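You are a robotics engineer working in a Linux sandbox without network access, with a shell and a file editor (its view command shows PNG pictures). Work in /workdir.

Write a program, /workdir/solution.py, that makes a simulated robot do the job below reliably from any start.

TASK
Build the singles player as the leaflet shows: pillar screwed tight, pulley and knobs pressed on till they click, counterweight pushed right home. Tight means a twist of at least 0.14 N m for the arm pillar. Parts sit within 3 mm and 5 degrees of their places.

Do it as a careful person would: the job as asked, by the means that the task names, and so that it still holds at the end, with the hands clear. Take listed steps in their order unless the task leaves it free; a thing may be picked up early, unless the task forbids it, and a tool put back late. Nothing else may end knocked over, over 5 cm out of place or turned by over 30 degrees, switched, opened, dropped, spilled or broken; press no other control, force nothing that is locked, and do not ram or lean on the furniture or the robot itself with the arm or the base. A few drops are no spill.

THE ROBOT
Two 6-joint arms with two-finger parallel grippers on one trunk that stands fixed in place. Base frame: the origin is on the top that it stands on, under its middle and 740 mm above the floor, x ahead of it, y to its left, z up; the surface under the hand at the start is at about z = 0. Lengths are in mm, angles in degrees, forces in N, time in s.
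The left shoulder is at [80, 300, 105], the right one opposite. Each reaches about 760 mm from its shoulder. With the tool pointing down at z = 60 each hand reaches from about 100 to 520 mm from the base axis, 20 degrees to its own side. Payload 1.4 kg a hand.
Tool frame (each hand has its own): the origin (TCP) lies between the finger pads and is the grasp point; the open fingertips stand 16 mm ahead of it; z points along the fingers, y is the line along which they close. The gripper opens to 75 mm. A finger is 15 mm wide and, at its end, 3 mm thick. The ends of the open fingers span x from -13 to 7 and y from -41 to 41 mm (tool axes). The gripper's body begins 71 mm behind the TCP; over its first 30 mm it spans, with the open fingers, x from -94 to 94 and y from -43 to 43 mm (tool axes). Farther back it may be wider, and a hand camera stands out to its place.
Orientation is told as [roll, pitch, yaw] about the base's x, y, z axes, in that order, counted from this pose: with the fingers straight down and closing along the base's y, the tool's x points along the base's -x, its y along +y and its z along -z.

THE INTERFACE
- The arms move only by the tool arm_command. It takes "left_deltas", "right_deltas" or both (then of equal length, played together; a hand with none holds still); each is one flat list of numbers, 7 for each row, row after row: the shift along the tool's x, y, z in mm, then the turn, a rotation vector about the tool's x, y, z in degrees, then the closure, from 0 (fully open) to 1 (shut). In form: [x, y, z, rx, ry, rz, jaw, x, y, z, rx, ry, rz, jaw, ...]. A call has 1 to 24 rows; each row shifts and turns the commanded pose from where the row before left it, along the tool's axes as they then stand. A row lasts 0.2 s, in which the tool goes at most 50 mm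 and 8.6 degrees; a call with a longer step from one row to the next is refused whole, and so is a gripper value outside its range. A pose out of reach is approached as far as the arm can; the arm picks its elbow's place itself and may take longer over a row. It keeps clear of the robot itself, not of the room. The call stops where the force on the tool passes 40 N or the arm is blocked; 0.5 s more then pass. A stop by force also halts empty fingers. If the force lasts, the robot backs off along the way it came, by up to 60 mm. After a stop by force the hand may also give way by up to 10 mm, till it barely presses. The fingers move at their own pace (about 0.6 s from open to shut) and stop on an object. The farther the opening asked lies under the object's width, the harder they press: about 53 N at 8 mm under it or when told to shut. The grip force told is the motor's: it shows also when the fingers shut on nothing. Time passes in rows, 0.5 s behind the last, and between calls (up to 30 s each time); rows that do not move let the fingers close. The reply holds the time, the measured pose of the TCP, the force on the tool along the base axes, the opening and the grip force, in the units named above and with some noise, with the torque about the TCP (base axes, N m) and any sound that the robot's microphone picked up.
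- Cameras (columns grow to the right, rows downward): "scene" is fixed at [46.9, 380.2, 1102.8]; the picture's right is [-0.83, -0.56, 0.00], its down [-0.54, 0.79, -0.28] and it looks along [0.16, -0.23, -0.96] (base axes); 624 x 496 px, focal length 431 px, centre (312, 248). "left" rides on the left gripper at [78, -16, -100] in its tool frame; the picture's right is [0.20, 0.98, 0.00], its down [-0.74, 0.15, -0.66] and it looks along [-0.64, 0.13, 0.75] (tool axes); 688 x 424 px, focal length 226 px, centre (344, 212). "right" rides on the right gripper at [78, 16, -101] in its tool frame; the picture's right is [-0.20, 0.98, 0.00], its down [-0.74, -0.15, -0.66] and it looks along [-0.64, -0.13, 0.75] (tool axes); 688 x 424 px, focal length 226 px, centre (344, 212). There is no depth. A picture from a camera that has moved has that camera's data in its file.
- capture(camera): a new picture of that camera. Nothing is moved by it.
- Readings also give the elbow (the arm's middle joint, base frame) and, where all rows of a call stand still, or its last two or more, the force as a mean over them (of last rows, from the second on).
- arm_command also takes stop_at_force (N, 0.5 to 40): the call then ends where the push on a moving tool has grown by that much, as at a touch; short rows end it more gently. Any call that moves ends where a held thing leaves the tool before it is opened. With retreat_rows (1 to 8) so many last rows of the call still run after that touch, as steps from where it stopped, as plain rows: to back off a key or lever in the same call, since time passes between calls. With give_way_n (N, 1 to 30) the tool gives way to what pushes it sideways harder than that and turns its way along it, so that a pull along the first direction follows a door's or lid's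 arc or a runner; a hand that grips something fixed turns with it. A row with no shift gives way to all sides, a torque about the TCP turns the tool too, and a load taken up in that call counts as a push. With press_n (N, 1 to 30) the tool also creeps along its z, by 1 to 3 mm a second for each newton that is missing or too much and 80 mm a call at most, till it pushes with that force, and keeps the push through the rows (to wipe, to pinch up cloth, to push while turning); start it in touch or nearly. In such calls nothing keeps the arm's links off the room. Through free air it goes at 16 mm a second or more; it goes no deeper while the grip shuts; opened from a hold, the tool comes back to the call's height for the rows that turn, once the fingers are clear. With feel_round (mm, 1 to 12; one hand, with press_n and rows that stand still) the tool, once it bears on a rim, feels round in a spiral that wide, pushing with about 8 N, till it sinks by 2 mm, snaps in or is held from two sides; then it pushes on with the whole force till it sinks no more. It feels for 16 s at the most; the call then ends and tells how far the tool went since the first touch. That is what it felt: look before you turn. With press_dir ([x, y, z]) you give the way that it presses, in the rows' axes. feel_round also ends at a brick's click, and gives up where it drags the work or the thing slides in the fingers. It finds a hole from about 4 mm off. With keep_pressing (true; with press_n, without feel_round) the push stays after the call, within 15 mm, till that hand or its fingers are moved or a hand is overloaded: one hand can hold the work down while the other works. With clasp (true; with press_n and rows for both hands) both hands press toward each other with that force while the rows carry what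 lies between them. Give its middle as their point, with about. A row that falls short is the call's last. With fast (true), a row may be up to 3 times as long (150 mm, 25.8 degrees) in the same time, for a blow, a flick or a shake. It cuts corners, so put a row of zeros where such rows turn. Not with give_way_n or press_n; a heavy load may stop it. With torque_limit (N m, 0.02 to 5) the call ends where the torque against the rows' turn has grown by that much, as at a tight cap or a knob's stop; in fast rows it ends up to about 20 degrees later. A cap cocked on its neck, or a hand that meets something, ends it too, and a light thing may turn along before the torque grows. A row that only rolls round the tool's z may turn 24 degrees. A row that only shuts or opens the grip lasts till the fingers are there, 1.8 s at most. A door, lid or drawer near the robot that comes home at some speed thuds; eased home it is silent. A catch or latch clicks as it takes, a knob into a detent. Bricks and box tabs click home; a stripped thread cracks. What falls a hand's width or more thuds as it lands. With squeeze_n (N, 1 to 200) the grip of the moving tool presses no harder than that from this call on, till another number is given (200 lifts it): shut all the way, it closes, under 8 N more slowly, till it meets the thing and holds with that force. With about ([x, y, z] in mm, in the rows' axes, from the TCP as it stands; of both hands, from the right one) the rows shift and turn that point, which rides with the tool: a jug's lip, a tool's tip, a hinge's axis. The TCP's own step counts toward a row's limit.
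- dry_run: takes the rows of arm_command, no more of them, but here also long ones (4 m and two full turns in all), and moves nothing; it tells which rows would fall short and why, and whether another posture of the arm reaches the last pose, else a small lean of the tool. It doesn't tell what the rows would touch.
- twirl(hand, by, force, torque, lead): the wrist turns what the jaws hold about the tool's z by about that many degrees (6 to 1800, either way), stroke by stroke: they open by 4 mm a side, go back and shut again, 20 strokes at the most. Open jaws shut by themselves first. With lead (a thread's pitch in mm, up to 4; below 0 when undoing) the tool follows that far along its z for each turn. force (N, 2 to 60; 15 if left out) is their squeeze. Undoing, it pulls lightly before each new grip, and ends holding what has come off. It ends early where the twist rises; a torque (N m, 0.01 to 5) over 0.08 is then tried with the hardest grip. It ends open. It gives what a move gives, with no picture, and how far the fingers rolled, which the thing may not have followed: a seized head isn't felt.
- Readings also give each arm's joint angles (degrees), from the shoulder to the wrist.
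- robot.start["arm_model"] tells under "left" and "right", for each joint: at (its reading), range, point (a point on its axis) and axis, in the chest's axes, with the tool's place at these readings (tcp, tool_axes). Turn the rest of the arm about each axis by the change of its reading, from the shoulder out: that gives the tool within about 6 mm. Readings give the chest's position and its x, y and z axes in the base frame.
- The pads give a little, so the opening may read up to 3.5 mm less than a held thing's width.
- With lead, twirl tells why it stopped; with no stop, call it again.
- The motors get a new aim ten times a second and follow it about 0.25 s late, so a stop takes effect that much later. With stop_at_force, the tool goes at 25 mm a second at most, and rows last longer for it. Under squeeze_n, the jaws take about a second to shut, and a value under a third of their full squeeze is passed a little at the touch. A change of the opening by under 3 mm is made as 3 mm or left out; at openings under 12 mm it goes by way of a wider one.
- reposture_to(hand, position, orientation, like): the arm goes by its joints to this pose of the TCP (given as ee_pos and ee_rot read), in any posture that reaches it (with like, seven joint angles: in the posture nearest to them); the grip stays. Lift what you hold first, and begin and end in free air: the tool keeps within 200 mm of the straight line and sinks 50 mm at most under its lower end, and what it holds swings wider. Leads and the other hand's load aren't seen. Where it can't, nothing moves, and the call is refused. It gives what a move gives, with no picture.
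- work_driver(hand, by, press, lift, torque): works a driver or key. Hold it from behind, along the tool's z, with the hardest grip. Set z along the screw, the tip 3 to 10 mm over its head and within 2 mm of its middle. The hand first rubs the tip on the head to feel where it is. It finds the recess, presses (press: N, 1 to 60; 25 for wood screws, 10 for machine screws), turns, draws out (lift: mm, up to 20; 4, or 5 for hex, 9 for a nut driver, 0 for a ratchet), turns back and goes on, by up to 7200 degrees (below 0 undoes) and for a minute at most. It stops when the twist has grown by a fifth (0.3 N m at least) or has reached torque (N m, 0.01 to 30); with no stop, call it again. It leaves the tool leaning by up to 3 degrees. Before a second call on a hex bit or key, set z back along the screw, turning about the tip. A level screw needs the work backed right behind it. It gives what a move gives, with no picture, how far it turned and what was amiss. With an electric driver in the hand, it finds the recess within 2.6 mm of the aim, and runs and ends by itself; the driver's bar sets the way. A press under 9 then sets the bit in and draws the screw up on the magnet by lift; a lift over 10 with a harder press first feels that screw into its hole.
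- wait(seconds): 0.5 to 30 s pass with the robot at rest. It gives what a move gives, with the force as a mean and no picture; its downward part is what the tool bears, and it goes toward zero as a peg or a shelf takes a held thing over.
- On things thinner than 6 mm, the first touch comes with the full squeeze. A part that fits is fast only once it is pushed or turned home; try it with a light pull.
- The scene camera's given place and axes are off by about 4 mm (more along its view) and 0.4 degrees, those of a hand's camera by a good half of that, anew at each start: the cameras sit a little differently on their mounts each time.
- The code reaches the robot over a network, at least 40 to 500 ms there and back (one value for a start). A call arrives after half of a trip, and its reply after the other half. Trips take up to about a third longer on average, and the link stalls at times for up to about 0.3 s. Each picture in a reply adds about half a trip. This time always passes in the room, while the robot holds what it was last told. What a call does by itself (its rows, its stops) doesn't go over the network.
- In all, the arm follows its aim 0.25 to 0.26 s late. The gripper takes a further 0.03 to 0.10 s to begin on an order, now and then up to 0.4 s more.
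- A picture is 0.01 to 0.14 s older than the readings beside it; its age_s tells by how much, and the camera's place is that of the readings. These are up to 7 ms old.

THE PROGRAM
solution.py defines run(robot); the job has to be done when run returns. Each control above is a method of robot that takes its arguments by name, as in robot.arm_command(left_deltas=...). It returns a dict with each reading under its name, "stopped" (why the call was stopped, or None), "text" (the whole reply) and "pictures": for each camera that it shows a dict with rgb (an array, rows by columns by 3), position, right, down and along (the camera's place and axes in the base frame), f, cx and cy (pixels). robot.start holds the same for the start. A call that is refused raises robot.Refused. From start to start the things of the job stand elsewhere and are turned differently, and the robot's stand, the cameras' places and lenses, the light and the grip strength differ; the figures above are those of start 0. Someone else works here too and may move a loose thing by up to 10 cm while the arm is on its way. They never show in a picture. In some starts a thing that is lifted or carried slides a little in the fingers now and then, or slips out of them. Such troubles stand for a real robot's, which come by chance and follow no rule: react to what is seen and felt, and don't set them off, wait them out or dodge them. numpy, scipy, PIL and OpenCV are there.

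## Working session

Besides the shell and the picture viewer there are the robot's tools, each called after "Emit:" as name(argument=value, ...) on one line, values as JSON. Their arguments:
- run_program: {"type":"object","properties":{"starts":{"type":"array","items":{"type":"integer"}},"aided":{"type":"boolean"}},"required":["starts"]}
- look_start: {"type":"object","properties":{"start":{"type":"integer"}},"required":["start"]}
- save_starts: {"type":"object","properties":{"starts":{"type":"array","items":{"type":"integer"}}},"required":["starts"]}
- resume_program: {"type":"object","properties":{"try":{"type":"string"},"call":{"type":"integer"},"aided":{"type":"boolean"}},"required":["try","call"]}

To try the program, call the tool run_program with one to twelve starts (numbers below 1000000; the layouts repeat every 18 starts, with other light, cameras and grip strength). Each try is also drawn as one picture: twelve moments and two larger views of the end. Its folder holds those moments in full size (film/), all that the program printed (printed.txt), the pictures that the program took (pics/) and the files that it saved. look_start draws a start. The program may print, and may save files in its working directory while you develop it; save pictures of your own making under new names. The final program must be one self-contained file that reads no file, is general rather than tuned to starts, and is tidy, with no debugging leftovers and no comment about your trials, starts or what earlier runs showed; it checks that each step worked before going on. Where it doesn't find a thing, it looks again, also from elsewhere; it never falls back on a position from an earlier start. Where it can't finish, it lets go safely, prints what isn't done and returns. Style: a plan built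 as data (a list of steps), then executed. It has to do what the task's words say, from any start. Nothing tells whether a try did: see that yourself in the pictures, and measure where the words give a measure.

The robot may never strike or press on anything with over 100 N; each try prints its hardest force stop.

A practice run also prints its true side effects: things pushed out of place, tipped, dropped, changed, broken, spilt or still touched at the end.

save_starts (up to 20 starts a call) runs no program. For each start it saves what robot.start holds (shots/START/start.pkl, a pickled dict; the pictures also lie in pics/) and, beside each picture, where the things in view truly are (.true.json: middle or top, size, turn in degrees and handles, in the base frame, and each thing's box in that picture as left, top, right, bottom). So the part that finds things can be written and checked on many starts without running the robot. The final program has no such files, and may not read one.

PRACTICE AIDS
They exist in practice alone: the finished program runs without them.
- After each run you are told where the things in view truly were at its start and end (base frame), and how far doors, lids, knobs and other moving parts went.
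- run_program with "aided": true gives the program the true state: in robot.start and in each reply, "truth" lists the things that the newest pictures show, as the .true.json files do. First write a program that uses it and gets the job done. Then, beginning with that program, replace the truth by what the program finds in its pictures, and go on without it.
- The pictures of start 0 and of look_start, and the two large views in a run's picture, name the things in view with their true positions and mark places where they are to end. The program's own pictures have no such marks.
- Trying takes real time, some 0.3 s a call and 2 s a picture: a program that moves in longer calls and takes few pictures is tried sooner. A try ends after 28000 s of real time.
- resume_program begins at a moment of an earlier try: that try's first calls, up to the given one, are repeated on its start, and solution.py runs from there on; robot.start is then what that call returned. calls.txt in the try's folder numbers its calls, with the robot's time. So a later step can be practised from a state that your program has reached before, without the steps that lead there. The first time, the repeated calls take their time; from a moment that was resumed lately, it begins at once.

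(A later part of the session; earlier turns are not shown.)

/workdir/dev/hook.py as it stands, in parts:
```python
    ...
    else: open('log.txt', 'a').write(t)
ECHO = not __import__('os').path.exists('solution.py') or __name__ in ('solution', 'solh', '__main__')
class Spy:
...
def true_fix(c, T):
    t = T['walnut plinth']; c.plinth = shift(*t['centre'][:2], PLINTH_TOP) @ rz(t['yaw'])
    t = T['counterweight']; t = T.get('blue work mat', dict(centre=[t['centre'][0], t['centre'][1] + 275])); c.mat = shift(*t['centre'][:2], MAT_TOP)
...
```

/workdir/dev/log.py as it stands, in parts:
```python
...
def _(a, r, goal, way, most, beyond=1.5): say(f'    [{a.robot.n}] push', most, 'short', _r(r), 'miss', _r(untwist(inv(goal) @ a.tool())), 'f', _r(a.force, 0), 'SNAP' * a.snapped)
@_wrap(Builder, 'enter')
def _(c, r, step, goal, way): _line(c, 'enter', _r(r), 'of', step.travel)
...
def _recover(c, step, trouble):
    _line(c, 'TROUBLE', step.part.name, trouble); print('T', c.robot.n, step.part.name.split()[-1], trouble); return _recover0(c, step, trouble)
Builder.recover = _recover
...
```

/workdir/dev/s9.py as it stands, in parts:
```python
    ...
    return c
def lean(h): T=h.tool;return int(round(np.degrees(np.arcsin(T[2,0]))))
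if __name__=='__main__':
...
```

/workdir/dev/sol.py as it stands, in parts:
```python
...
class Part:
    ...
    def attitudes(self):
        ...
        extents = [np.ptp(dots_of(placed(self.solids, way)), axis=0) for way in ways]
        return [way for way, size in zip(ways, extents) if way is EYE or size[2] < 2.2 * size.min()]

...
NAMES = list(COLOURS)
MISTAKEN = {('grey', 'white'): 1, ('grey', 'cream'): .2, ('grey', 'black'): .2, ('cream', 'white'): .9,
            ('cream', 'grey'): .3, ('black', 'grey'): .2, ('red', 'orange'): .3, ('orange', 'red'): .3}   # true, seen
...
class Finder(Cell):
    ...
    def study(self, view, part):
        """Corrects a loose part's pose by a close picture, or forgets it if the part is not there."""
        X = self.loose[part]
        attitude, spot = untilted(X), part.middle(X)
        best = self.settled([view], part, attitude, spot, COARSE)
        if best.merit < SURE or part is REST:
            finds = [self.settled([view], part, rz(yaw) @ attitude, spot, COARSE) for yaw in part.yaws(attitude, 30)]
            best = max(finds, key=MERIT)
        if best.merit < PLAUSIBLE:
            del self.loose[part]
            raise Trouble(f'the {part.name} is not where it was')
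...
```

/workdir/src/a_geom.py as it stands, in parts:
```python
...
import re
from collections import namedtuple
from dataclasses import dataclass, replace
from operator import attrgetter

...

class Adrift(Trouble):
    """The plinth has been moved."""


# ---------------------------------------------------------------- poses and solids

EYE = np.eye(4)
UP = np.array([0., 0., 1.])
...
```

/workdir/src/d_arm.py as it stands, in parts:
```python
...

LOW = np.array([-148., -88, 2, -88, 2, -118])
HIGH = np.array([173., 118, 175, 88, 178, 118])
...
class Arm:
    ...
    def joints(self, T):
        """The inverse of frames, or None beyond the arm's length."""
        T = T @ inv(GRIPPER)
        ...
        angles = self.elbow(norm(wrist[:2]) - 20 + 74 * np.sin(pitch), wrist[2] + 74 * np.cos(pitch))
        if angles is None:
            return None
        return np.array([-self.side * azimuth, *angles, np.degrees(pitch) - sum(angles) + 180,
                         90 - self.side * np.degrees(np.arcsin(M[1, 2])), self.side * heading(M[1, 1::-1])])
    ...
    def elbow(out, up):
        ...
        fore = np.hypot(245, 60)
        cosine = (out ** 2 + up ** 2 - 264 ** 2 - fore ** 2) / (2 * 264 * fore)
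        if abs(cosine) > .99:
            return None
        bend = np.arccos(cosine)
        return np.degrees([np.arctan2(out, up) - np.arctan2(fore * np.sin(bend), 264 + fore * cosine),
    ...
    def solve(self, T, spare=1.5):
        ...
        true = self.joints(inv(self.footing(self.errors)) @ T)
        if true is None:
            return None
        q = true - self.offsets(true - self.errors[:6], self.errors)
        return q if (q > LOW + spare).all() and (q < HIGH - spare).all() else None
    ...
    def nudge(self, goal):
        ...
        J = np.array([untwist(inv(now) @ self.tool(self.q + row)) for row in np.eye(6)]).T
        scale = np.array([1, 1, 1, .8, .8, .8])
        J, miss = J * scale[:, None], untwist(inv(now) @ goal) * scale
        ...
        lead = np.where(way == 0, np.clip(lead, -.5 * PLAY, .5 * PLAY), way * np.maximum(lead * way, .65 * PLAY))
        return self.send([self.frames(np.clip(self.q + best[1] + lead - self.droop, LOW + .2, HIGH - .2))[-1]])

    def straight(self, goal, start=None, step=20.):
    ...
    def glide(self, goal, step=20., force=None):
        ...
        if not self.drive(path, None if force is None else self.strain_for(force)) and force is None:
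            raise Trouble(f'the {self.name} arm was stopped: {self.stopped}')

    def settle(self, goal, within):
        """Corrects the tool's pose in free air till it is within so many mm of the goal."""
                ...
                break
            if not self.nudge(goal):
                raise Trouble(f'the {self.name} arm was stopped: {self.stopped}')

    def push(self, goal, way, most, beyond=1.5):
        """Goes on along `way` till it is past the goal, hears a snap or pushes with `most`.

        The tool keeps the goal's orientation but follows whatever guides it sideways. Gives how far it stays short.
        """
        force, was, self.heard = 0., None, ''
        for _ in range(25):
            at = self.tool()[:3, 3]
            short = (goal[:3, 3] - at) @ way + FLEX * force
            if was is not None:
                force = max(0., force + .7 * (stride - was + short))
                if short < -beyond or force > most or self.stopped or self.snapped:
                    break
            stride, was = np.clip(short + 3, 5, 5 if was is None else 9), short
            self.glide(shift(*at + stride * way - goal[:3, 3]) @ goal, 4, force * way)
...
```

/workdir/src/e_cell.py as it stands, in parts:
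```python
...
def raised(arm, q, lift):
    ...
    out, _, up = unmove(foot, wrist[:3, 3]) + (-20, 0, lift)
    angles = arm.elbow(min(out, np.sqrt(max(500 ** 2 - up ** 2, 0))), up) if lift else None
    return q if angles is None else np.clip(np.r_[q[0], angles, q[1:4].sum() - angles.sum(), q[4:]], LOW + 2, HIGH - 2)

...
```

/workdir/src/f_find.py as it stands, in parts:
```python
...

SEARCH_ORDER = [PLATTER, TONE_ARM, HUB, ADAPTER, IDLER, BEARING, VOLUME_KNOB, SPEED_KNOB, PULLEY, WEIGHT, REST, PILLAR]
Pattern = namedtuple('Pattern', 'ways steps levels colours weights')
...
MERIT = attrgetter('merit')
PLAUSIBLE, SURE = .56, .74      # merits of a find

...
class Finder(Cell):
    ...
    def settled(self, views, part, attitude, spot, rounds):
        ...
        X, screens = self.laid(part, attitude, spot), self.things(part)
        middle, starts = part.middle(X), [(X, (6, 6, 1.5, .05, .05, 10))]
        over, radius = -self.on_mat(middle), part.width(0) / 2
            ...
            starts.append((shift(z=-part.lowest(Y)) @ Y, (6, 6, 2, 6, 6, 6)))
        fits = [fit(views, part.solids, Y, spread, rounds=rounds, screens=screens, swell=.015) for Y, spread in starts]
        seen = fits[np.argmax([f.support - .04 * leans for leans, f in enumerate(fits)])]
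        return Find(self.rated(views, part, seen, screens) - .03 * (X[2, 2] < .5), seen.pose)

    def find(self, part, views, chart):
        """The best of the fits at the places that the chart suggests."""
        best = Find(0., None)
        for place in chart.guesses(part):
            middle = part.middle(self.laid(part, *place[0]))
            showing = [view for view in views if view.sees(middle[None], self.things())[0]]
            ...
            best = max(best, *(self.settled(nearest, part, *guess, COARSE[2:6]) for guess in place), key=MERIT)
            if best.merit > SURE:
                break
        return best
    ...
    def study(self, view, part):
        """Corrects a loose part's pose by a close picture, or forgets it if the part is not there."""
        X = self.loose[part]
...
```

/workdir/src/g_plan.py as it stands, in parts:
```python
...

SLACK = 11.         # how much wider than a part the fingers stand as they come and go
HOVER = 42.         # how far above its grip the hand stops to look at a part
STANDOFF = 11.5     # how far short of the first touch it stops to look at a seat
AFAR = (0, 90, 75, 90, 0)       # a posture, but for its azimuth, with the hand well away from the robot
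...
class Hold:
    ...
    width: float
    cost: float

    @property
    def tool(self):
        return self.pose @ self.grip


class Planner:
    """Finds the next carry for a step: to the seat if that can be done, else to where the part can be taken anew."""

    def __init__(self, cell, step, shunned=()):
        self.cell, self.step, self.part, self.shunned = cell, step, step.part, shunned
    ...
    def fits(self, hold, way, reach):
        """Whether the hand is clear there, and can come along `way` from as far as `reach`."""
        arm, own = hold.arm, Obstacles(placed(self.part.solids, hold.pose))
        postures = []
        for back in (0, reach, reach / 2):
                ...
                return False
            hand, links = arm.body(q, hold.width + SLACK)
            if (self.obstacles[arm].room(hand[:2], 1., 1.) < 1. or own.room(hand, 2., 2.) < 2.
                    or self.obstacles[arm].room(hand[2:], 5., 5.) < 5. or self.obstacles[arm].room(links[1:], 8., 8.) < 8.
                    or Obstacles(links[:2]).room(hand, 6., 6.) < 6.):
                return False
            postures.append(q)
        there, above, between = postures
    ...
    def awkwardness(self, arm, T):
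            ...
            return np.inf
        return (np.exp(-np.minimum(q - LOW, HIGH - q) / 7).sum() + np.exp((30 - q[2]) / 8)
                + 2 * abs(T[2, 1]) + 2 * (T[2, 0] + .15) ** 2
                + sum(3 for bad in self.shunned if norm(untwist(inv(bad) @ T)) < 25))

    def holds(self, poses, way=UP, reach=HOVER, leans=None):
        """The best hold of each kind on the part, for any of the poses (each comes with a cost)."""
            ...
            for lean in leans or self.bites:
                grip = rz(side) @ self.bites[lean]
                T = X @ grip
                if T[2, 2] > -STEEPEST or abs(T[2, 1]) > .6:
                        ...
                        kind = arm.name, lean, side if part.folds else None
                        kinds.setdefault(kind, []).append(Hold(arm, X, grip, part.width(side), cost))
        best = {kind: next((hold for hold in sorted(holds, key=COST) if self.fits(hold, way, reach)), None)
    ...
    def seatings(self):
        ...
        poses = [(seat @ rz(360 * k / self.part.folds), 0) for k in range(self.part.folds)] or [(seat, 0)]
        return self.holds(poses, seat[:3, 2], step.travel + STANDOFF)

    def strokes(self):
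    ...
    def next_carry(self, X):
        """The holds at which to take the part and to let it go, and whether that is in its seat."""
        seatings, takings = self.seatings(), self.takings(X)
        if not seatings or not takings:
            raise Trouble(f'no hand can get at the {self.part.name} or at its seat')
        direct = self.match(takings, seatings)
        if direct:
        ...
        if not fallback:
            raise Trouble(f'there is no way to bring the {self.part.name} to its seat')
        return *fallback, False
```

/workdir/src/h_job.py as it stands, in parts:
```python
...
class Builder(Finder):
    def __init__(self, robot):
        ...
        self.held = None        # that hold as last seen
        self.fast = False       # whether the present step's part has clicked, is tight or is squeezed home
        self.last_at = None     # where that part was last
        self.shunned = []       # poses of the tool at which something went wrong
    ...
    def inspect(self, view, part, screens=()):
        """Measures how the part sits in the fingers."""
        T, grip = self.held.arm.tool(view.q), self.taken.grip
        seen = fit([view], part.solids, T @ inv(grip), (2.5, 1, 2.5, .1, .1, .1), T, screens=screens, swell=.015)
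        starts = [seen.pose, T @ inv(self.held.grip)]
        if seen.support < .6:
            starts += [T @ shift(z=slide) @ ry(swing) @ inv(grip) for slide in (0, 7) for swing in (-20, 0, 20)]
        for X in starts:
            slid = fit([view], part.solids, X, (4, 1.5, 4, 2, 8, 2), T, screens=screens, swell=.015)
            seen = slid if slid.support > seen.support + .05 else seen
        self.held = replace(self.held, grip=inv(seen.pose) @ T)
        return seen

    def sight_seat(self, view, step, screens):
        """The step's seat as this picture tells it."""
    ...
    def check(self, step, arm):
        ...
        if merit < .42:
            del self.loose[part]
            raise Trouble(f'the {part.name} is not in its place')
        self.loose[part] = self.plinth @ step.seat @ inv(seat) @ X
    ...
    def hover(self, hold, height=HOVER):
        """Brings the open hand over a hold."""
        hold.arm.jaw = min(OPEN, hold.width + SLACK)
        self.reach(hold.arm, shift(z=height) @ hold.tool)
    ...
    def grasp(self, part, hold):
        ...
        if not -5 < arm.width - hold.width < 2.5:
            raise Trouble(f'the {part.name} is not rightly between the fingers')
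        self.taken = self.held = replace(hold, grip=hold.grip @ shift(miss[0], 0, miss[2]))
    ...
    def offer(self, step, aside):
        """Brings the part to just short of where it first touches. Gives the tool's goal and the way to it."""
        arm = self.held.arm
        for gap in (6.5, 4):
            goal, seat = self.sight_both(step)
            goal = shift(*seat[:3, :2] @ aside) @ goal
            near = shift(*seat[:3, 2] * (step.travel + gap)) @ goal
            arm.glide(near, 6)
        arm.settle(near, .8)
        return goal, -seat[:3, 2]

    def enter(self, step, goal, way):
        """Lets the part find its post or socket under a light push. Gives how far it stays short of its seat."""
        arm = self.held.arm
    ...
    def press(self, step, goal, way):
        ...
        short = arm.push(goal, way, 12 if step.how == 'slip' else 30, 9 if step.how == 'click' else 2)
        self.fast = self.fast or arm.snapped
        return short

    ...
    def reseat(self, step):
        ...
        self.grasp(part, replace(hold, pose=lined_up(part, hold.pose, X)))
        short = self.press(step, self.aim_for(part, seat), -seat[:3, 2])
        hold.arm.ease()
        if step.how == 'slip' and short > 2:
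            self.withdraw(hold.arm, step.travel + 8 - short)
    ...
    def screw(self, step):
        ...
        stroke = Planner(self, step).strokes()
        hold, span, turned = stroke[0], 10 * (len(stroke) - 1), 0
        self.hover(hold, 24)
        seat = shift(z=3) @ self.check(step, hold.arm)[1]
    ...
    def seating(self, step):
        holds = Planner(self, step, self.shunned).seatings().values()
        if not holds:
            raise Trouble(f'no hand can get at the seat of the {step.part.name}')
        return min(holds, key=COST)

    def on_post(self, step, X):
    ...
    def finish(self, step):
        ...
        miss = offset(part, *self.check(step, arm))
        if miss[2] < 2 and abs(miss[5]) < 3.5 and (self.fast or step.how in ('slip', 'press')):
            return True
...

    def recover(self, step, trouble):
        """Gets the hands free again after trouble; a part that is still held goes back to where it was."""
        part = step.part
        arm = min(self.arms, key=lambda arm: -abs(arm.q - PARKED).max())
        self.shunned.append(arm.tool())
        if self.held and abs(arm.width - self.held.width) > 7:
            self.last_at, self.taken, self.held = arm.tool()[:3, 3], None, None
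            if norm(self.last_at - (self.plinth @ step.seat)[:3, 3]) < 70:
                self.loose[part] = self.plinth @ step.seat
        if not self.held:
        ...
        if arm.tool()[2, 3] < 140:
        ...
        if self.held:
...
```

```bash
cd /workdir && python3 - <<'EOF'
def sub(f,a,b):
    s=open(f).read()
    assert s.count(a)==1,(f,a,s.count(a))
    open(f,'w').write(s.replace(a,b))
A,D,E,F,G,H='src/a_geom.py','src/d_arm.py','src/e_cell.py','src/f_find.py','src/g_plan.py','src/h_job.py'
sub(A,"from collections import namedtuple\n","from collections import namedtuple\nfrom contextlib import suppress\n")
sub(A,'''class Adrift(Trouble):
    """The plinth has been moved."""
''','''class Adrift(Trouble):
    """The plinth has been moved."""


class Astray(Trouble):
    """A part is not where, or not as, it was thought to be."""
''')
# kinematics
sub(D,"LOW = np.array([-148., -88, 2, -88, 2, -118])","LOW = np.array([-148., -88, 22, -88, 2, -118])")
sub(D,'''"""The inverse of frames, or None beyond the arm's length."""''','''"""The inverse of frames; beyond the arm's length the elbow is straight."""''')
sub(D,"""        if angles is None:
            return None
        return np.array([-self.side""","""        return np.array([-self.side""")
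sub(D,"""        cosine = (out ** 2 + up ** 2 - 264 ** 2 - fore ** 2) / (2 * 264 * fore)
        if abs(cosine) > .99:
            return None
""","""        cosine = np.clip((out ** 2 + up ** 2 - 264 ** 2 - fore ** 2) / (2 * 264 * fore), -1, 1)
""")
sub(D,"""        if true is None:
            return None
""","")
sub(D,"scale = np.array([1, 1, 1, .8, .8, .8])","scale = np.array([1, 1, 1, .6, .6, .8])")
sub(D,"""        return self.send([self.frames(np.clip(self.q + best[1] + lead - self.droop, LOW + .2, HIGH - .2))[-1]])
""","""        if not self.send([self.frames(np.clip(self.q + best[1] + lead - self.droop, LOW + .2, HIGH - .2))[-1]]):
            raise Trouble(f'the {self.name} arm was stopped')
""")
sub(D,"""            raise Trouble(f'the {self.name} arm was stopped: {self.stopped}')

    def settle""","""            raise Trouble(f'the {self.name} arm was stopped')

    def settle""")
sub(D,"""            if not self.nudge(goal):
                raise Trouble(f'the {self.name} arm was stopped: {self.stopped}')
""","""            self.nudge(goal)

    def creep(self, goal, way, until):
        \"\"\"Steps along `way`, closely on the line to the goal, till that is `until` mm off. Tells if it got there.\"\"\"
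        stalls, was = 0, np.inf
        for _ in range(14):
            miss = (goal - self.tool())[:3, 3]
            short = miss @ way
            if short < until + .6:
                return True
            stalls, was = stalls + 1 if was - short < .3 else 0, short
            if stalls > 2:
                break
            stride = 1.7 if norm(miss - short * way) < .8 else .7
            self.nudge(shift(*way * (stride - short)) @ goal)
        return False
""")
sub(D,"force, was, self.heard = 0., None, ''","force, was = 0., None")
sub(E,"""    angles = arm.elbow(min(out, np.sqrt(max(500 ** 2 - up ** 2, 0))), up) if lift else None
    return q if angles is None else np.clip(np.r_[q[0], angles, q[1:4].sum() - angles.sum(), q[4:]], LOW + 2, HIGH - 2)""",
"""    angles = arm.elbow(min(out, np.sqrt(max(500 ** 2 - up ** 2, 0))), up)
    return np.clip(np.r_[q[0], angles, q[1:4].sum() - angles.sum(), q[4:]], LOW + 2, HIGH - 2)""")
# finding
sub(F,"SPEED_KNOB, PULLEY, WEIGHT, REST, PILLAR]","SPEED_KNOB, PULLEY, REST, WEIGHT, PILLAR]")
sub(F,"PLAUSIBLE, SURE = .56, .74 ","PLAUSIBLE, SURE = .56, .77 ")
sub(F,"[(X, (6, 6, 1.5, .05, .05, 10))]","[(X, (6, 6, .5, .05, .05, 10))]")
sub(F,"screens=screens, swell=.015) for Y, spread in starts]","screens=screens, swell=.02) for Y, spread in starts]")
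sub(F,"""        return Find(self.rated(views, part, seen, screens) - .03 * (X[2, 2] < .5), seen.pose)
""","""        sink = min(part.lowest(seen.pose) - np.array([0, part.lowest(X)]), key=abs)
        return Find(self.rated(views, part, seen, screens) - .03 * (X[2, 2] < .5), shift(z=-sink) @ seen.pose)
""")
sub(F,"""        \"\"\"The best of the fits at the places that the chart suggests.\"\"\"
        best = Find(0., None)
        for place in chart.guesses(part):
""","""        \"\"\"The best of the fits at the places that the chart suggests; the weight is first looked for in its cradle.\"\"\"
        best = Find(0., None)
        cradle = [(levelled(self.mat, 0) @ ry(90), move(self.mat, CRADLE[0].centre))]
        for place in [cradle] * (part is WEIGHT) + chart.guesses(part):
""")
sub(F,"            if best.merit > SURE:\n","            if best.merit > (PLAUSIBLE if place is cradle else SURE):\n")
sub(F,"""            del self.loose[part]
            raise Trouble(f'the {part.name} is not where it was')""","""            raise Astray(f'the {part.name} is not where it was')""")
sub(F,"""Corrects a loose part's pose by a close picture, or forgets it if the part is not there.""","""Corrects a loose part's pose by a close picture.""")
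# planning
sub(G,"SLACK = 11.         # how much wider than a part the fingers stand as they come and go\n","SLACK = 11.         # how much wider than a part the fingers stand as they come and go\nSNUG = .55          # the share of that, and of the other clearances, that has to do in a tight spot\n")
sub(G,"""    cost: float

    @property
    def tool(self):
        return self.pose @ self.grip
""","""    cost: float
    ease: float = 1.    # the share of the usual clearances that it has

    @property
    def tool(self):
        return self.pose @ self.grip

    @property
    def opening(self):
        return min(OPEN, self.width + SLACK * self.ease)
""")
sub(G,"""            hand, links = arm.body(q, hold.width + SLACK)
            if (self.obstacles[arm].room(hand[:2], 1., 1.) < 1. or own.room(hand, 2., 2.) < 2.
                    or self.obstacles[arm].room(hand[2:], 5., 5.) < 5. or self.obstacles[arm].room(links[1:], 8., 8.) < 8.
                    or Obstacles(links[:2]).room(hand, 6., 6.) < 6.):
                return False
""","""            hand, links = arm.body(q, hold.opening)
            for obstacles, movers, gap in ((others, hand[:2], 1), (own, hand, 2), (others, hand[2:], 5),
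                                           (others, links[1:], 8), (Obstacles(links[:2]), hand, 3)):
                if obstacles.room(movers, gap * hold.ease, gap * hold.ease) < gap * hold.ease:
                    return False
""")
sub(G,"""        arm, own = hold.arm, Obstacles(placed(self.part.solids, hold.pose))
        postures = []""","""        arm, own, others = hold.arm, Obstacles(placed(self.part.solids, hold.pose)), self.obstacles[hold.arm]
        postures = []""")
sub(G,"""        return (np.exp(-np.minimum(q - LOW, HIGH - q) / 7).sum() + np.exp((30 - q[2]) / 8)
                + 2 * abs(T[2, 1]) + 2 * (T[2, 0] + .15) ** 2
""","""        return ((1, 1, 3, 1, 1, 1) @ np.exp(-np.minimum(q - LOW, HIGH - q) / 7) + 2 * abs(T[2, 1]) + 2 * (T[2, 0] + .15) ** 2
""")
sub(G,"def holds(self, poses, way=UP, reach=HOVER, leans=None):","def holds(self, poses, way=UP, reach=HOVER, leans=None, ease=1.):")
sub(G,"                grip = rz(side) @ self.bites[lean]\n                T = X @ grip","                grip = rz(side) @ self.bites[lean] @ shift(z=4 * (ease - 1))\n                T = X @ grip")
sub(G,"Hold(arm, X, grip, part.width(side), cost))","Hold(arm, X, grip, part.width(side), cost, ease))")
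sub(G,"""        seatings, takings = self.seatings(), self.takings(X)
        if not seatings or not takings:
            raise Trouble(f'no hand can get at the {self.part.name} or at its seat')
""","""        seatings, takings = self.seatings(), self.takings(X) or self.holds([(squared(self.part, X), 0)], ease=SNUG)
        if not takings:
            raise Astray(f'no hand can get at the {self.part.name}')
""")
sub(G,"""        return self.holds(poses, seat[:3, 2], step.travel + STANDOFF)
""","""        for ease in (1, SNUG):
            holds = self.holds(poses, seat[:3, 2], step.travel + STANDOFF, ease=ease)
            if holds:
                return holds
        raise Trouble(f'no hand can get at the seat of the {self.part.name}')
""")
sub(G,"raise Trouble(f'there is no way to bring","raise Astray(f'there is no way to bring")
# the job
sub(H,"""        T, grip = self.held.arm.tool(view.q), self.taken.grip
        seen = fit([view], part.solids, T @ inv(grip), (2.5, 1, 2.5, .1, .1, .1), T, screens=screens, swell=.015)
        starts = [seen.pose, T @ inv(self.held.grip)]
        if seen.support < .6:
            starts += [T @ shift(z=slide) @ ry(swing) @ inv(grip) for slide in (0, 7) for swing in (-20, 0, 20)]
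        for X in starts:
            slid = fit([view], part.solids, X, (4, 1.5, 4, 2, 8, 2), T, screens=screens, swell=.015)
            seen = slid if slid.support > seen.support + .05 else seen
""","""        T, grip = self.held.arm.tool(view.q), self.taken.grip
        seen = fit([view], part.solids, T @ inv(grip), (2.5, 1, 2.5, .1, .1, .1), T, screens=screens, swell=.012)
        slid = fit([view], part.solids, seen.pose, (8, 1.5, 8, .1, .1, .1), T, screens=screens)
        if norm((slid.pose - seen.pose)[:3, 3]) > 2 and slid.support > seen.support - .03:
            seen = slid
        starts = [seen.pose, T @ inv(self.held.grip)]
        if seen.support < .6:
            starts += [T @ shift(z=slide) @ ry(swing) @ inv(grip) for slide in (0, 7) for swing in (-20, 0, 20)]
        for X in starts:
            swung = fit([view], part.solids, X, (6, 1.5, 6, 2, 8, 2), T, screens=screens, swell=.005)
            seen = swung if swung.support > seen.support + .05 else seen
""")
sub(H,"        if seen.support < .6:\n            seen = max(seen,","        if seen.support < .52:\n            seen = max(seen,")
sub(H,"""            del self.loose[part]
            raise Trouble(f'the {part.name} is not in its place')""","""            raise Astray(f'the {part.name} is not in its place')""")
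sub(H,"hold.arm.jaw = min(OPEN, hold.width + SLACK)","hold.arm.jaw = hold.opening")
sub(H,"raise Trouble(f'the {part.name} is not rightly between the fingers')","raise Trouble(f'the {part.name} is not rightly between the fingers')")
sub(H,"""        for gap in (6.5, 4):
            goal, seat = self.sight_both(step)
            goal = shift(*seat[:3, :2] @ aside) @ goal
            near = shift(*seat[:3, 2] * (step.travel + gap)) @ goal
            arm.glide(near, 6)
        arm.settle(near, .8)
        return goal, -seat[:3, 2]
""","""        goal, seat = self.sight_both(step)
        way, aside = -seat[:3, 2], shift(*seat[:3, :2] @ aside)
        arm.glide(shift(*-way * (step.travel + 8.5)) @ aside @ goal, 6)
        arm.creep(aside @ goal, way, step.travel + 4.5)
        return aside @ self.sight_both(step)[0], way
""")
sub(H,"""        arm = self.held.arm
        if step.how == 'squeeze':
            arm.push(shift(*-way * (step.stiff - 3)) @ goal, way, 3.5)
            arm.ease()
            return (self.sight_both(step)[0] - arm.tool())[:3, 3] @ way
        short = arm.push(goal, way, 4)
        if short > (step.travel + step.stiff) / 2 - 1.5:
            arm.ease()
            arm.send([arm.aim] * 3, press_n=8, press_dir=(way @ arm.tool()[:3, :3]).tolist(), feel_round=4)
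""","""        arm = self.held.arm
        free = arm.creep(goal, way, step.travel - 2.5)
        if step.how == 'squeeze':
            arm.push(shift(*-way * (step.stiff - 3)) @ goal, way, 3.5)
            arm.ease()
            return (self.sight_both(step)[0] - arm.tool())[:3, 3] @ way
        short = arm.push(goal, way, 4) if free else step.travel
        if short > (step.travel + step.stiff) / 2:
            arm.ease()
            arm.send([arm.aim] * 3, press_n=8, press_dir=(way @ arm.tool()[:3, :3]).tolist(), feel_round=9)
""")
sub(H,"""        self.fast = self.fast or arm.snapped
        return short""","""        self.fast = arm.snapped
        return short""")
sub(H,"""        self.fast = False
        if final:""","""        self.fast, take.arm.heard = False, ''
        if final:""")
sub(H,"""        short = self.press(step, self.aim_for(part, seat), -seat[:3, 2])
        hold.arm.ease()
""","""        hold.arm.heard = ''
        short = self.press(step, self.aim_for(part, seat), -seat[:3, 2])
        self.fast = self.fast or short < 1      # a part that is down and yields no more has clicked before
        hold.arm.ease()
""")
sub(H,"""        hold, span, turned = stroke[0], 10 * (len(stroke) - 1), 0
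""","""        hold, span, turned, self.fast = stroke[0], 10 * (len(stroke) - 1), 0, False
""")
sub(H,"""        holds = Planner(self, step, self.shunned).seatings().values()
        if not holds:
            raise Trouble(f'no hand can get at the seat of the {step.part.name}')
        return min(holds, key=COST)
""","""        return min(Planner(self, step, self.shunned).seatings().values(), key=COST)
""")
sub(H,"if miss[2] < 2 and abs(miss[5]) < 3.5 and (self.fast or step.how in ('slip', 'press')):","if abs(miss[5]) < 3.5 and (miss[2] < 3 if self.fast else miss[2] < 2 and step.how in ('slip', 'press')):")
s=open(H).read();i=s.index("    def recover(self")
s=s[:i]+'''    def recover(self, step, trouble):
        """Gets the hands free again after trouble; a part that is still held goes back to where it was."""
        part = step.part
        arm = max(self.arms, key=lambda arm: abs(arm.q - PARKED).max())
        if isinstance(trouble, Astray):
            self.loose.pop(part, None)
        else:
            self.shunned.append(arm.tool())
        if self.held and abs(arm.width - self.held.width) > 7:
            self.last_at, self.taken, self.held = arm.tool()[:3, 3], None, None
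            if norm(self.last_at - (self.plinth @ step.seat)[:3, 3]) < 70:
                self.loose[part] = self.plinth @ step.seat
        if not self.held:
            arm.grip(max(arm.width + SLACK * SNUG, arm.jaw), squeeze_n=200)
        if arm.tool()[2, 3] < 140:
            self.withdraw(arm)
        if isinstance(trouble, Adrift):
            self.refind_plinth()
        if self.held:
            self.put_down(part, self.taken)

    def advance(self, step):
        """Does the next thing that the step needs. Tells whether the step is done."""
        part = step.part
        if part not in self.loose:
            self.seek([part], self.last_at)
        if part not in self.loose:
            unbuilt, self.loose = PARTS[len(self.built):], {}
            self.seek(unbuilt)
        if part not in self.loose:
            raise Astray(f'the {part.name} is nowhere to be seen')
        self.last_at = part.middle(self.loose[part])
        if self.on_post(step, self.loose[part]):
            return self.finish(step)
        self.bring(step)
        return False

    def carry_out(self, step):
        """Works at a step till it is done; it gives up after too much trouble, or the same trouble too often."""
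        troubles, pending, self.fast, self.shunned, self.last_at = [], None, False, [], None
        for _ in range(24):
            try:
                if pending:
                    self.recover(step, pending)
                    if troubles.count(str(pending)) > 3:
                        break
                pending = None
                if self.advance(step):
                    del self.loose[step.part]
                    self.built.append(step)
                    return
            except Trouble as trouble:
                troubles, pending = [*troubles, str(trouble)], trouble
        raise Trouble(troubles[-1] if troubles else f'the {step.part.name} does not seat')

    def prepare(self):
        self.get_bearings()
        self.calibrate()
        self.seek(PARTS, known=self.views)

    def clear_hands(self):
        """Sets down what may still be held, and draws both arms back."""
        if self.held:
            arm = self.held.arm
            with suppress(Trouble):
                arm.push(shift(z=-arm.tool()[2, 3]) @ arm.tool(), -UP, 3)
            arm.grip(self.held.opening)
            self.withdraw(arm)
        for arm in self.arms:
            with suppress(Trouble):
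                self.park(arm)


def run(robot):
    builder = Builder(robot)
    try:
        builder.prepare()
        for step in PLAN:
            builder.carry_out(step)
    except (Trouble, robot.Refused) as trouble:
        left = ', '.join(step.part.name for step in PLAN if step not in builder.built)
        print(f'Stopped, as {trouble}. Not fitted: {left}.')
    if builder.leaflet is not None:
        builder.clear_hands()
'''
open(H,'w').write(s)
EOF
cat > dev/dt.py <<'EOF'
from dv import *
def judge(part,X,t,c):
    P=dots_of(part.solids);m=move(X,(P.min(0)+P.max(0))/2);tilt=angle_between(X[:3,2],UP)
    if part.two_faced: tilt=min(tilt,180-tilt)
    e=norm(m-t['centre']);dy=0
    if part.folds: dy=(heading(X[:,0])-t['yaw']+180/part.folds)%(360/part.folds)-180/part.folds
    return e,tilt-t['tilt'],dy
if __name__=='__main__':
  for run in sys.argv[1:]:
    c,T=load(run);t=time.time();R={};c.loose={};c.survey=lambda *a:[];o=[]
    p=T['walnut plinth'];G=shift(*p['centre'][:2],PLINTH_TOP)@rz(p['yaw'])@inv(c.plinth)
    f0=c.find
    def find(p,*a): r=f0(p,*a);R.setdefault(p,r);return r
    c.find=find
    try: c.seek(PARTS,known=c.views)
    except Exception as e: o.append(repr(e))
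    for p in SEARCH_ORDER:
        if p not in c.loose or p.name not in T: o.append(p.name.split()[-1]+' NONE');continue
        e,dt,dy=judge(p,G@R[p].pose,T[p.name],c)
        bad=e>8 or abs(dt)>8 or abs(dy)>4
        o.append(f"{p.name.split()[-1][:4]} {R[p][0]*100:.0f}"+(f' !e{e:.0f} t{dt:.0f} y{dy:.0f}!' if bad else ''))
    print(run[-2:],*o,round(time.time()-t),flush=True)
EOF
./build.sh dev/hook.py dev/log.py; export OMP_NUM_THREADS=1 OPENBLAS_NUM_THREADS=1; (python3 dev/dt.py 017_start{27,28,29,30,31} 015_start{18,19,21,22} > /tmp/a 2>&1 & python3 dev/dt.py 017_start{32,33,34,35} 015_start{23,24,25,26} > /tmp/b 2>&1; wait; cat /tmp/a /tmp/b)
```

```text
1998 dev/sol.py
27 plat 80 arm 84 hub 75 adap 89 whee 86 bear 88 knob 85 knob 93 pull 83 rest 71 !e3 t0 y-85! coun 77 pill 70 !e22 t-0 y0! 17
28 plat 83 arm 81 hub 82 adap 84 whee 82 bear 87 knob 83 knob 90 pull 83 rest 80 coun 76 pill 74 11
29 plat 89 arm 84 hub 84 adap 83 whee 81 bear 89 knob 88 knob 91 pull 88 rest 72 coun 72 pill 85 22
30 plat 75 arm 77 hub 69 adap 83 whee 84 bear 77 knob 88 knob 92 pull 82 rest 74 !e0 t0 y22! coun 76 pill 70 15
31 plat 84 arm 85 hub 84 adap 87 whee 89 bear 89 knob 90 knob 93 pull 88 rest 82 coun 80 pill 73 10
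18 plat 77 arm 84 hub 79 adap 83 whee 88 bear 81 knob 84 knob 93 pull 82 rest 78 coun 79 pill 76 11
19 plat 89 arm 88 hub 86 adap 87 whee 79 bear 83 knob 83 knob 93 pull 86 rest 85 coun 80 pill 57 !e443 t0 y0! 11
21 plat 80 arm 86 hub 80 adap 89 whee 90 bear 81 knob 81 knob 89 pull 80 rest 81 coun 81 pill 80 10
22 plat 84 arm 83 hub 78 adap 87 whee 83 bear 90 knob 87 knob 92 pull 81 rest 80 coun 78 pill 72 9
32 plat 82 arm 80 hub 78 adap 86 whee 84 bear 81 knob 84 knob 85 pull 87 rest 81 coun 69 pill 77 11
33 plat 77 arm 75 hub 70 adap 82 whee 87 bear 80 knob 85 knob 90 pull 80 rest 83 coun 76 pill 77 37
34 plat 79 arm 74 hub 59 !e3 t158 y0! adap 86 whee 86 bear 85 knob 87 knob 92 pull 83 rest 74 coun 70 pill 80 43
35 plat 86 arm 83 hub 78 adap 89 whee 92 bear 79 knob 85 knob 93 pull 80 rest 82 coun 73 pill 76 9
23 plat 82 arm 84 hub 81 adap 89 whee 87 bear 89 knob 87 knob 87 pull 87 rest 76 !e1 t0 y23! coun 79 pill 78 10
24 plat 80 arm 84 hub 76 adap 79 whee 89 bear 86 knob 87 knob 89 pull 85 rest 77 coun 82 pill 81 10
25 plat 86 arm 78 hub 82 adap 78 whee 89 bear 87 knob 83 knob 88 pull 88 rest 74 coun 75 pillar NONE 15
26 plat 86 arm 85 hub 79 adap 84 whee 85 bear 90 knob 82 knob 93 pull 86 rest 77 coun 78 pill 80 11
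```

```bash
cd /workdir && cat > dev/dt2.py <<'EOF'
from dt import *
ims=[]
for run,name in (('015_start19','arm pillar'),('015_start25','arm pillar'),('017_start34','platter hub')):
    c,T=load(run);c.loose={};c.survey=lambda *a:[];part=next(p for p in PARTS if p.name==name);f0=c.find;t=T[name];print(t)
    def find(p,views,chart):
        if p is part:
            for place in chart.guesses(p)[:5]:
                middle = p.middle(c.laid(p, *place[0]))
                showing = [view for view in views if view.sees(middle[None], c.things())[0]]
                nearest = sorted(showing, key=lambda view: norm(view.eye - middle))[:4]
                R=[c.settled(nearest, p, *guess, COARSE[2:6]) for guess in place]
                print('  ',middle.round(),len(nearest),[(round(r.merit,2),round(angle_between(r.pose[:3,2],UP))) for r in R])
            m=np.array(t['centre']);near=sorted([v for v in views if v.sees(m[None])[0]],key=lambda v:norm(v.eye-m))[:4]
            X=true_pose(p,t,c);r=c.settled(near,p,untilted(X),p.middle(X),COARSE);print(' from truth',r.merit,[round(norm(v.eye-m)) for v in near],[v.sees(m[None],c.things())[0] for v in near])
            ims.extend(tile(v,placed(p.solids,r.pose),m,30,5) for v in near);raise SystemExit
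        return f0(p,views,chart)
    c.find=find
    try: c.seek(PARTS,known=c.views)
    except SystemExit: pass
sheet(ims,4)
EOF
python3 dev/dt2.py
```

```text
{'name': 'arm pillar', 'centre': [491.0, 22.0, 21.0], 'size': [26.0, 26.0, 54.0], 'yaw': 170.0, 'tilt': 90, 'foot_top_z': [8.0, 34.0]}
   [-50.  -7.  39.] 2 [(np.float64(0.36), 180)]
   [510. 258.  47.] 4 [(np.float64(0.29), 180)]
   [  8. -50.  39.] 3 [(np.float64(0.33), 180)]
   [572.  68.  39.] 4 [(np.float64(0.33), 180)]
   [-18.  48.  39.] 3 [(np.float64(0.34), 180)]
 from truth 0.8126958496631589 [309, 425, 434, 447] [np.True_, np.True_, np.True_, np.True_]
{'name': 'arm pillar', 'centre': [496.0, -266.0, 21.0], 'size': [26.0, 26.0, 54.0], 'yaw': -162.0, 'tilt': 90, 'foot_top_z': [8.0, 34.0]}
   [ 395. -143.   85.] 4 [(np.float64(0.14), 180)]
   [588. 117.  39.] 3 [(np.float64(-0.03), 180)]
   [662. 117.  39.] 3 [(np.float64(0.25), 180)]
   [535. 110.  13.] 4 [(np.float64(0.5), 90), (np.float64(0.26), 180)]
   [ 200. -205.   39.] 4 [(np.float64(0.12), 180)]
 from truth 0.4099756635349924 [337, 387, 426, 432] [np.True_, np.True_, np.True_, np.True_]
{'name': 'platter hub', 'centre': [181.0, 326.0, 15.0], 'size': [52.0, 52.0, 20.0], 'yaw': 108.0, 'tilt': 11, 'foot_top_z': [-1.0, 31.0]}
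   [195. 327.   5.] 4 [(np.float64(0.4), 0), (np.float64(0.59), 169)]
   [392. 162.  51.] 4 [(np.float64(0.33), 0), (np.float64(0.21), 180)]
   [355.  -8.  16.] 4 [(np.float64(0.32), 0), (np.float64(0.22), 180)]
   [462. -86.  13.] 4 [(np.float64(0.31), 0), (np.float64(0.27), 180)]
   [500. 209.  13.] 4 [(np.float64(0.21), 0)]
 from truth 0.5737794205429381 [285, 286, 323, 366] [np.True_, np.True_, np.True_, np.True_]
```

View /workdir/dev/v.png

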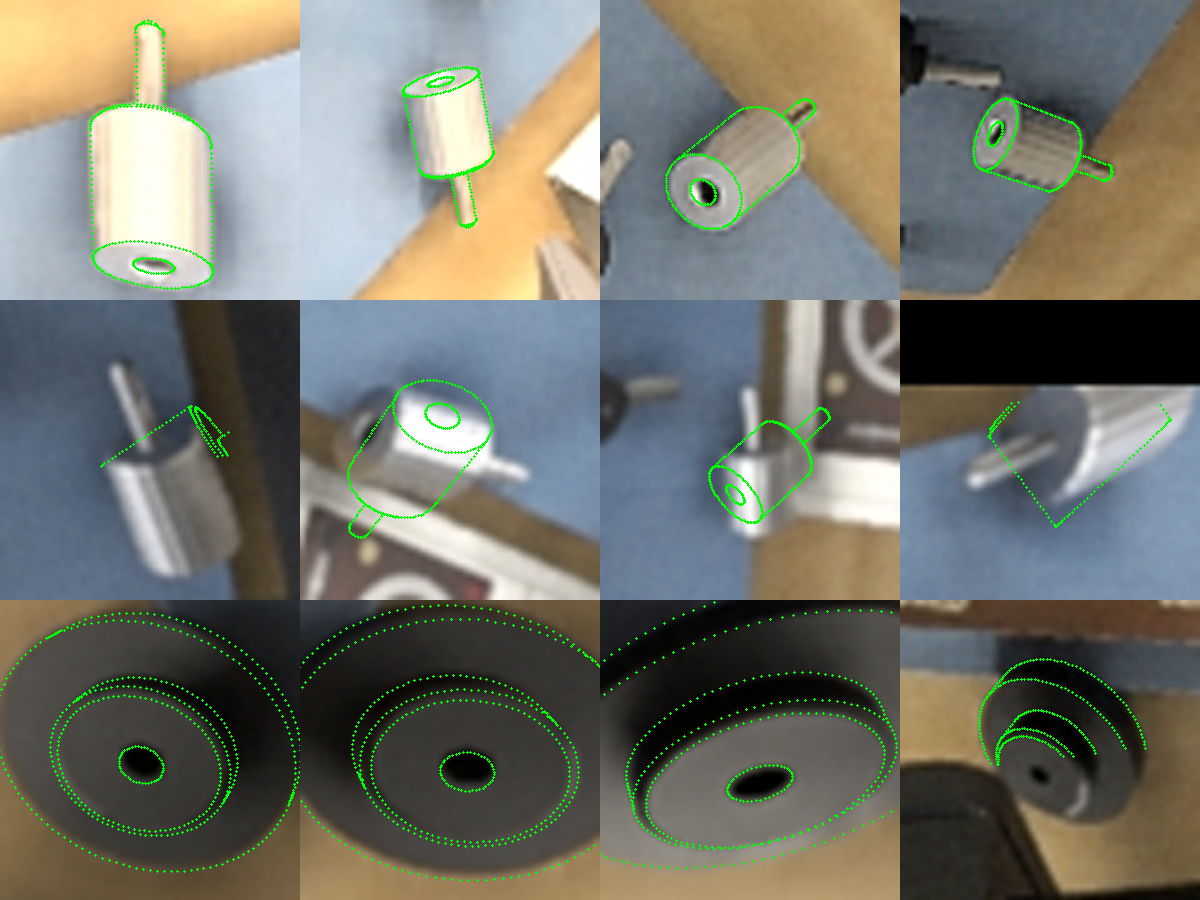

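```bash
cd /workdir && cat > dev/ed.py <<'EOF'
def sub(f,a,b):
    s=open(f).read()
    assert s.count(a)==1,(f,a,s.count(a))
    open(f,'w').write(s.replace(a,b))
A,B,C,D,E,F,G,H=['/workdir/src/'+n+'.py' for n in 'a_geom b_kit c_sight d_arm e_cell f_find g_plan h_job'.split()]
L='/workdir/dev/log.py'
EOF
python3 - <<'EOF'
import sys;sys.path.insert(0,'/workdir/dev')
from ed import *
sub(B,"size[2] < 2.2 * size.min()","size[2] < 2 * size.min()")
sub(C,"('grey', 'cream'): .2","('grey', 'cream'): .5")
sub(F,"""        X = self.loose[part]
        attitude, spot = untilted(X), part.middle(X)
        best = self.settled([view], part, attitude, spot, COARSE)
        if best.merit < SURE or part is REST:
            finds = [self.settled([view], part, rz(yaw) @ attitude, spot, COARSE) for yaw in part.yaws(attitude, 30)]
            best = max(finds, key=MERIT)
""","""        X = self.loose[part]
        attitude, spot = untilted(X), part.middle(X)
        best = self.settled([view], part, attitude, spot, COARSE)
        for ways, wanted in (([attitude], 1 if part is REST else SURE), (part.attitudes(), SURE - .08)):
            if best.merit < wanted:
                best = max(best, *(self.settled([view], part, rz(yaw) @ way, spot, COARSE)
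                                   for way in ways for yaw in part.yaws(way, 30)), key=MERIT)
""")
sub(L,"print('T', c.robot.n, step.part.name.split()[-1], trouble); return","_T.append(1); len(_T) < 7 and print('T', c.robot.n, step.part.name.split()[-1], trouble); return")
sub(L,"_M = []\n","_M = []; _T = []\n")
sub(L,"""@_wrap(Builder, 'enter')""","""@_wrap(Arm, 'creep')
def _(a, r, goal, way, until):
    m = (a.tool() - goal)[:3, 3]; s = -m @ way; say(f'    [{a.robot.n}] creep', until, r, 'short', _r(s), 'lateral', _r((m + s * way) @ goal[:3, :3]), 'rot', _r(untwist(inv(goal) @ a.tool())[3:]))
@_wrap(Builder, 'enter')""")
sub('/workdir/dev/s9.py',"def lean(h)","def lean(h)")
EOF
./build.sh dev/hook.py dev/log.py; export OMP_NUM_THREADS=1 OPENBLAS_NUM_THREADS=1; (python3 dev/dt.py 017_start{27,28,29,30,31} 015_start{18,19,21,22} > /tmp/a 2>&1 & python3 dev/dt.py 017_start{32,33,34,35} 015_start{23,24,25,26} > /tmp/b 2>&1; wait; cat /tmp/a /tmp/b | cut -c1-3,80-)
(python3 dev/s9.py 0 1 2 3 4 5 6 7 8 > /tmp/a 2>&1 & python3 dev/s9.py 9 10 11 12 13 14 15 16 17 > /tmp/b 2>&1; wait; cat /tmp/a /tmp/b)
```

```text
1999 dev/sol.py
27 1 !e3 t0 y-85! coun 77 pill 81 13
28 0 coun 76 pill 74 12
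29 2 coun 72 pill 85 18
30 4 !e0 t0 y22! coun 76 pill 70 18
31 2 coun 80 pill 73 11
18 8 coun 79 pill 77 12
19 5 coun 80 pill 85 10
21 1 coun 81 pill 81 11
22 0 coun 78 pill 72 14
32 1 coun 69 pill 77 13
33 3 coun 76 pill 77 35
34 ull 83 rest 74 coun 70 pill 80 37
35 2 coun 73 pill 76 11
23 6 !e1 t0 y23! coun 79 pill 78 12
24 7 coun 82 pill 81 11
25 4 coun 75 pill 69 22
26 7 coun 78 pill 79 10
0 beari:L-23/7 hub:L-7/-7 pulle:L-7/-7 wheel:L-15/-15 platt:L-7/-7 adapt:L-7/-7 pilla:R-45/45+l-7x11 rest:R-15/-15 arm:L-15/-15 count:L-23/-23+l-20 knob:R-15/-15 knob:L-38/-38 5
1 beari:L-7/-7 hub:L-7/-7 pulle:L-7/-7 wheel:L-7/-7 platt:L-15/-15 adapt:L-7/-7 pilla:R-30/-30@149,-11>L30/-44@160,0>L-7/-7+l0x11 rest:L-45/-45 arm:L-15/-15 count:L-8/-8+l-10 knob:L-15/-15 knob:R-15/-15 11
2 beari:R-7/-7 hub:R-7/-7 pulle:R-7/-7 wheel:R-7/-7 platt:R-15/-15 adapt:R7/7 pilla:R-8/-8@359,-461>R22/-52@250,-570>R-7/-7+r0x11 rest:R-7/-7 arm:R-7/-7 count:R-8/-8+r0 knob:R-7/-7 knob:R-7/-7 11
3 beari:!!there is no way to bring the brass bearing to its seat hub:L-7/-7 pulle:!!no hand can get at the motor pulley wheel:R-15/-15 platt:L-7/-7 adapt:L-7/-7 pilla:R-30/44@100,0>L-7/-7+l0x11 rest:R-23/-23 arm:L-15/-15 count:L-38/-38+l0 knob:R-30/-30 knob:R-7/-7@190,0>L-7/-7 12
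4 beari:L-7/-7 hub:L-7/-7 pulle:L-7/-7 wheel:L-18/0 platt:L-7/-7 adapt:L-7/-7 pilla:R-45/45+l-7x11 rest:R-15/-15 arm:L-15/-15 count:L-23/-23+l-20 knob:R-15/-15 knob:R-38/-38 5
5 beari:L-7/-7 hub:L-7/-7 pulle:L-7/-7 wheel:R-15/-15 platt:L-7/-7 adapt:R-7/-7 pilla:R-30/-30@265,-540>R22/-52@400,-360>R-7/-7+r0x11 rest:R-7/-7 arm:R-15/-15 count:R-15/-15+r-10 knob:R-7/-7 knob:R-7/-7 13
6 beari:L-7/-7 hub:L-7/-7 pulle:L-7/-7 wheel:L-7/-7 platt:L-7/-7 adapt:R-15/7 pilla:R-30/44@160,-60>L-15/-15+l-7x11 rest:R-23/-23 arm:R-38/-38 count:R-23/-19+l-20 knob:R-15/-15 knob:R-7/-7 8
7 beari:R-15/-15 hub:L-7/-7 pulle:L-7/-7 wheel:L-23/0 platt:L-15/-15 adapt:L0/-15 pilla:R-15/-15@351,-469>R38/-53+r0x11 rest:R-7/-7 arm:R-15/-15 count:R-15/-15+r-10 knob:R-7/-7 knob:R-15/-15 11
8 beari:R-7/-7 hub:R-7/-7 pulle:R-7/-7 wheel:R-7/-7 platt:R-30/-30 adapt:R-7/-7 pilla:R-29/44@340,-450>R-7/-7+r0x11 rest:R-15/-15 arm:R-7/-7 count:R7/7+r0 knob:R-7/-7 knob:R-7/-7 7
9 beari:L-7/-7 hub:L-7/-7 pulle:L-7/-7 wheel:L-7/-7 platt:L-7/-7 adapt:L-22/-7 pilla:R-38/52+r-7x11 rest:R-7/-7 arm:R7/7 count:R-15/-15+r-20 knob:R-7/-7 knob:R-23/-23 5
10 beari:L-7/-7 hub:L-7/-7 pulle: wheel:L-16/0 platt:L-15/-15 adapt:L-7/-7 pilla:R-38/52+l0x11 rest:R-23/-23 arm:L-23/-23 count:L-23/-23+l0 knob:L-30/-30 knob:L-38/-38 5
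11 beari:R-7/-7 hub:R-7/-7 pulle:R-7/-7 wheel:R-7/-7 platt:R-30/-30 adapt:R-7/-7 pilla:R-7/-7@269,-521>R-38/52+r0x11 rest:R-15/-15 arm:R-23/-23 count:R-8/-8+r0 knob:R-7/-7 knob:R-15/-15 9
12 beari:L-7/-7 hub:L-7/-7 pulle:L-7/-7 wheel:L-7/-7 platt:L-7/-7 adapt:L-7/-7 pilla:L-29/52@250,-30>L-15/-15+l-7x11 rest:R-15/-15 arm:L-15/-15 count:L-23/-23+l-20 knob:R-15/-15 knob:R-45/-45 7
13 beari:L-7/-7 hub:L-7/-7 pulle:L-7/-7 wheel:L-7/-7 platt:L-7/-7 adapt:L-7/-7 pilla:R-38/36@160,0>L-7/-7+l0x11 rest:R-15/-15@220,0>L-15/-15 arm:L-15/-15 count:L-15/-15+l-10 knob:L-15/-15 knob:L-23/-23 7
14 beari:L-17/7 hub: pulle:L-7/-7 wheel:L-7/-7 platt:L-15/-15 adapt:L-7/-7 pilla:L-38/52+l0x11 rest:L-45/-45 arm:L-7/-7 count:L-8/-8+l0 knob:L-15/-15 knob:L-23/-23 5
15 beari:L-7/-7 hub:L-7/-7 pulle:L-7/-7 wheel:L-15/-15 platt:L-15/-15 adapt:L-7/-7 pilla:R-8/-8@160,-15>L-45/45+l-7x11 rest:R-45/-45 arm:L-23/-23 count:L-15/-14+l-10 knob:R-23/-23 knob:R-7/-7 14
16 beari:L-7/-7 hub:L-8/0 pulle:L-7/-7 wheel:L-7/-7 platt:L-15/-15 adapt:L-7/-7 pilla:L-38/52+l0x11 rest:R-30/-30 arm:L-15/-15 count:L-15/-15+l-10 knob:L-15/-15 knob:L-23/-23 5
17 beari:L-7/-7 hub:L-7/-7 pulle:L-7/-7 wheel:L-7/-7 platt:L-7/-7 adapt:L-7/-7 pilla:R-45/45+l0x11 rest:R-7/-7 arm:R-15/-15 count:R-15/-15+l-10 knob:R-7/-7 knob:R-30/-30 6
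```

```bash
cd /workdir && ./build.sh dev/hook.py dev/log.py
```

```text
1999 dev/sol.py
```

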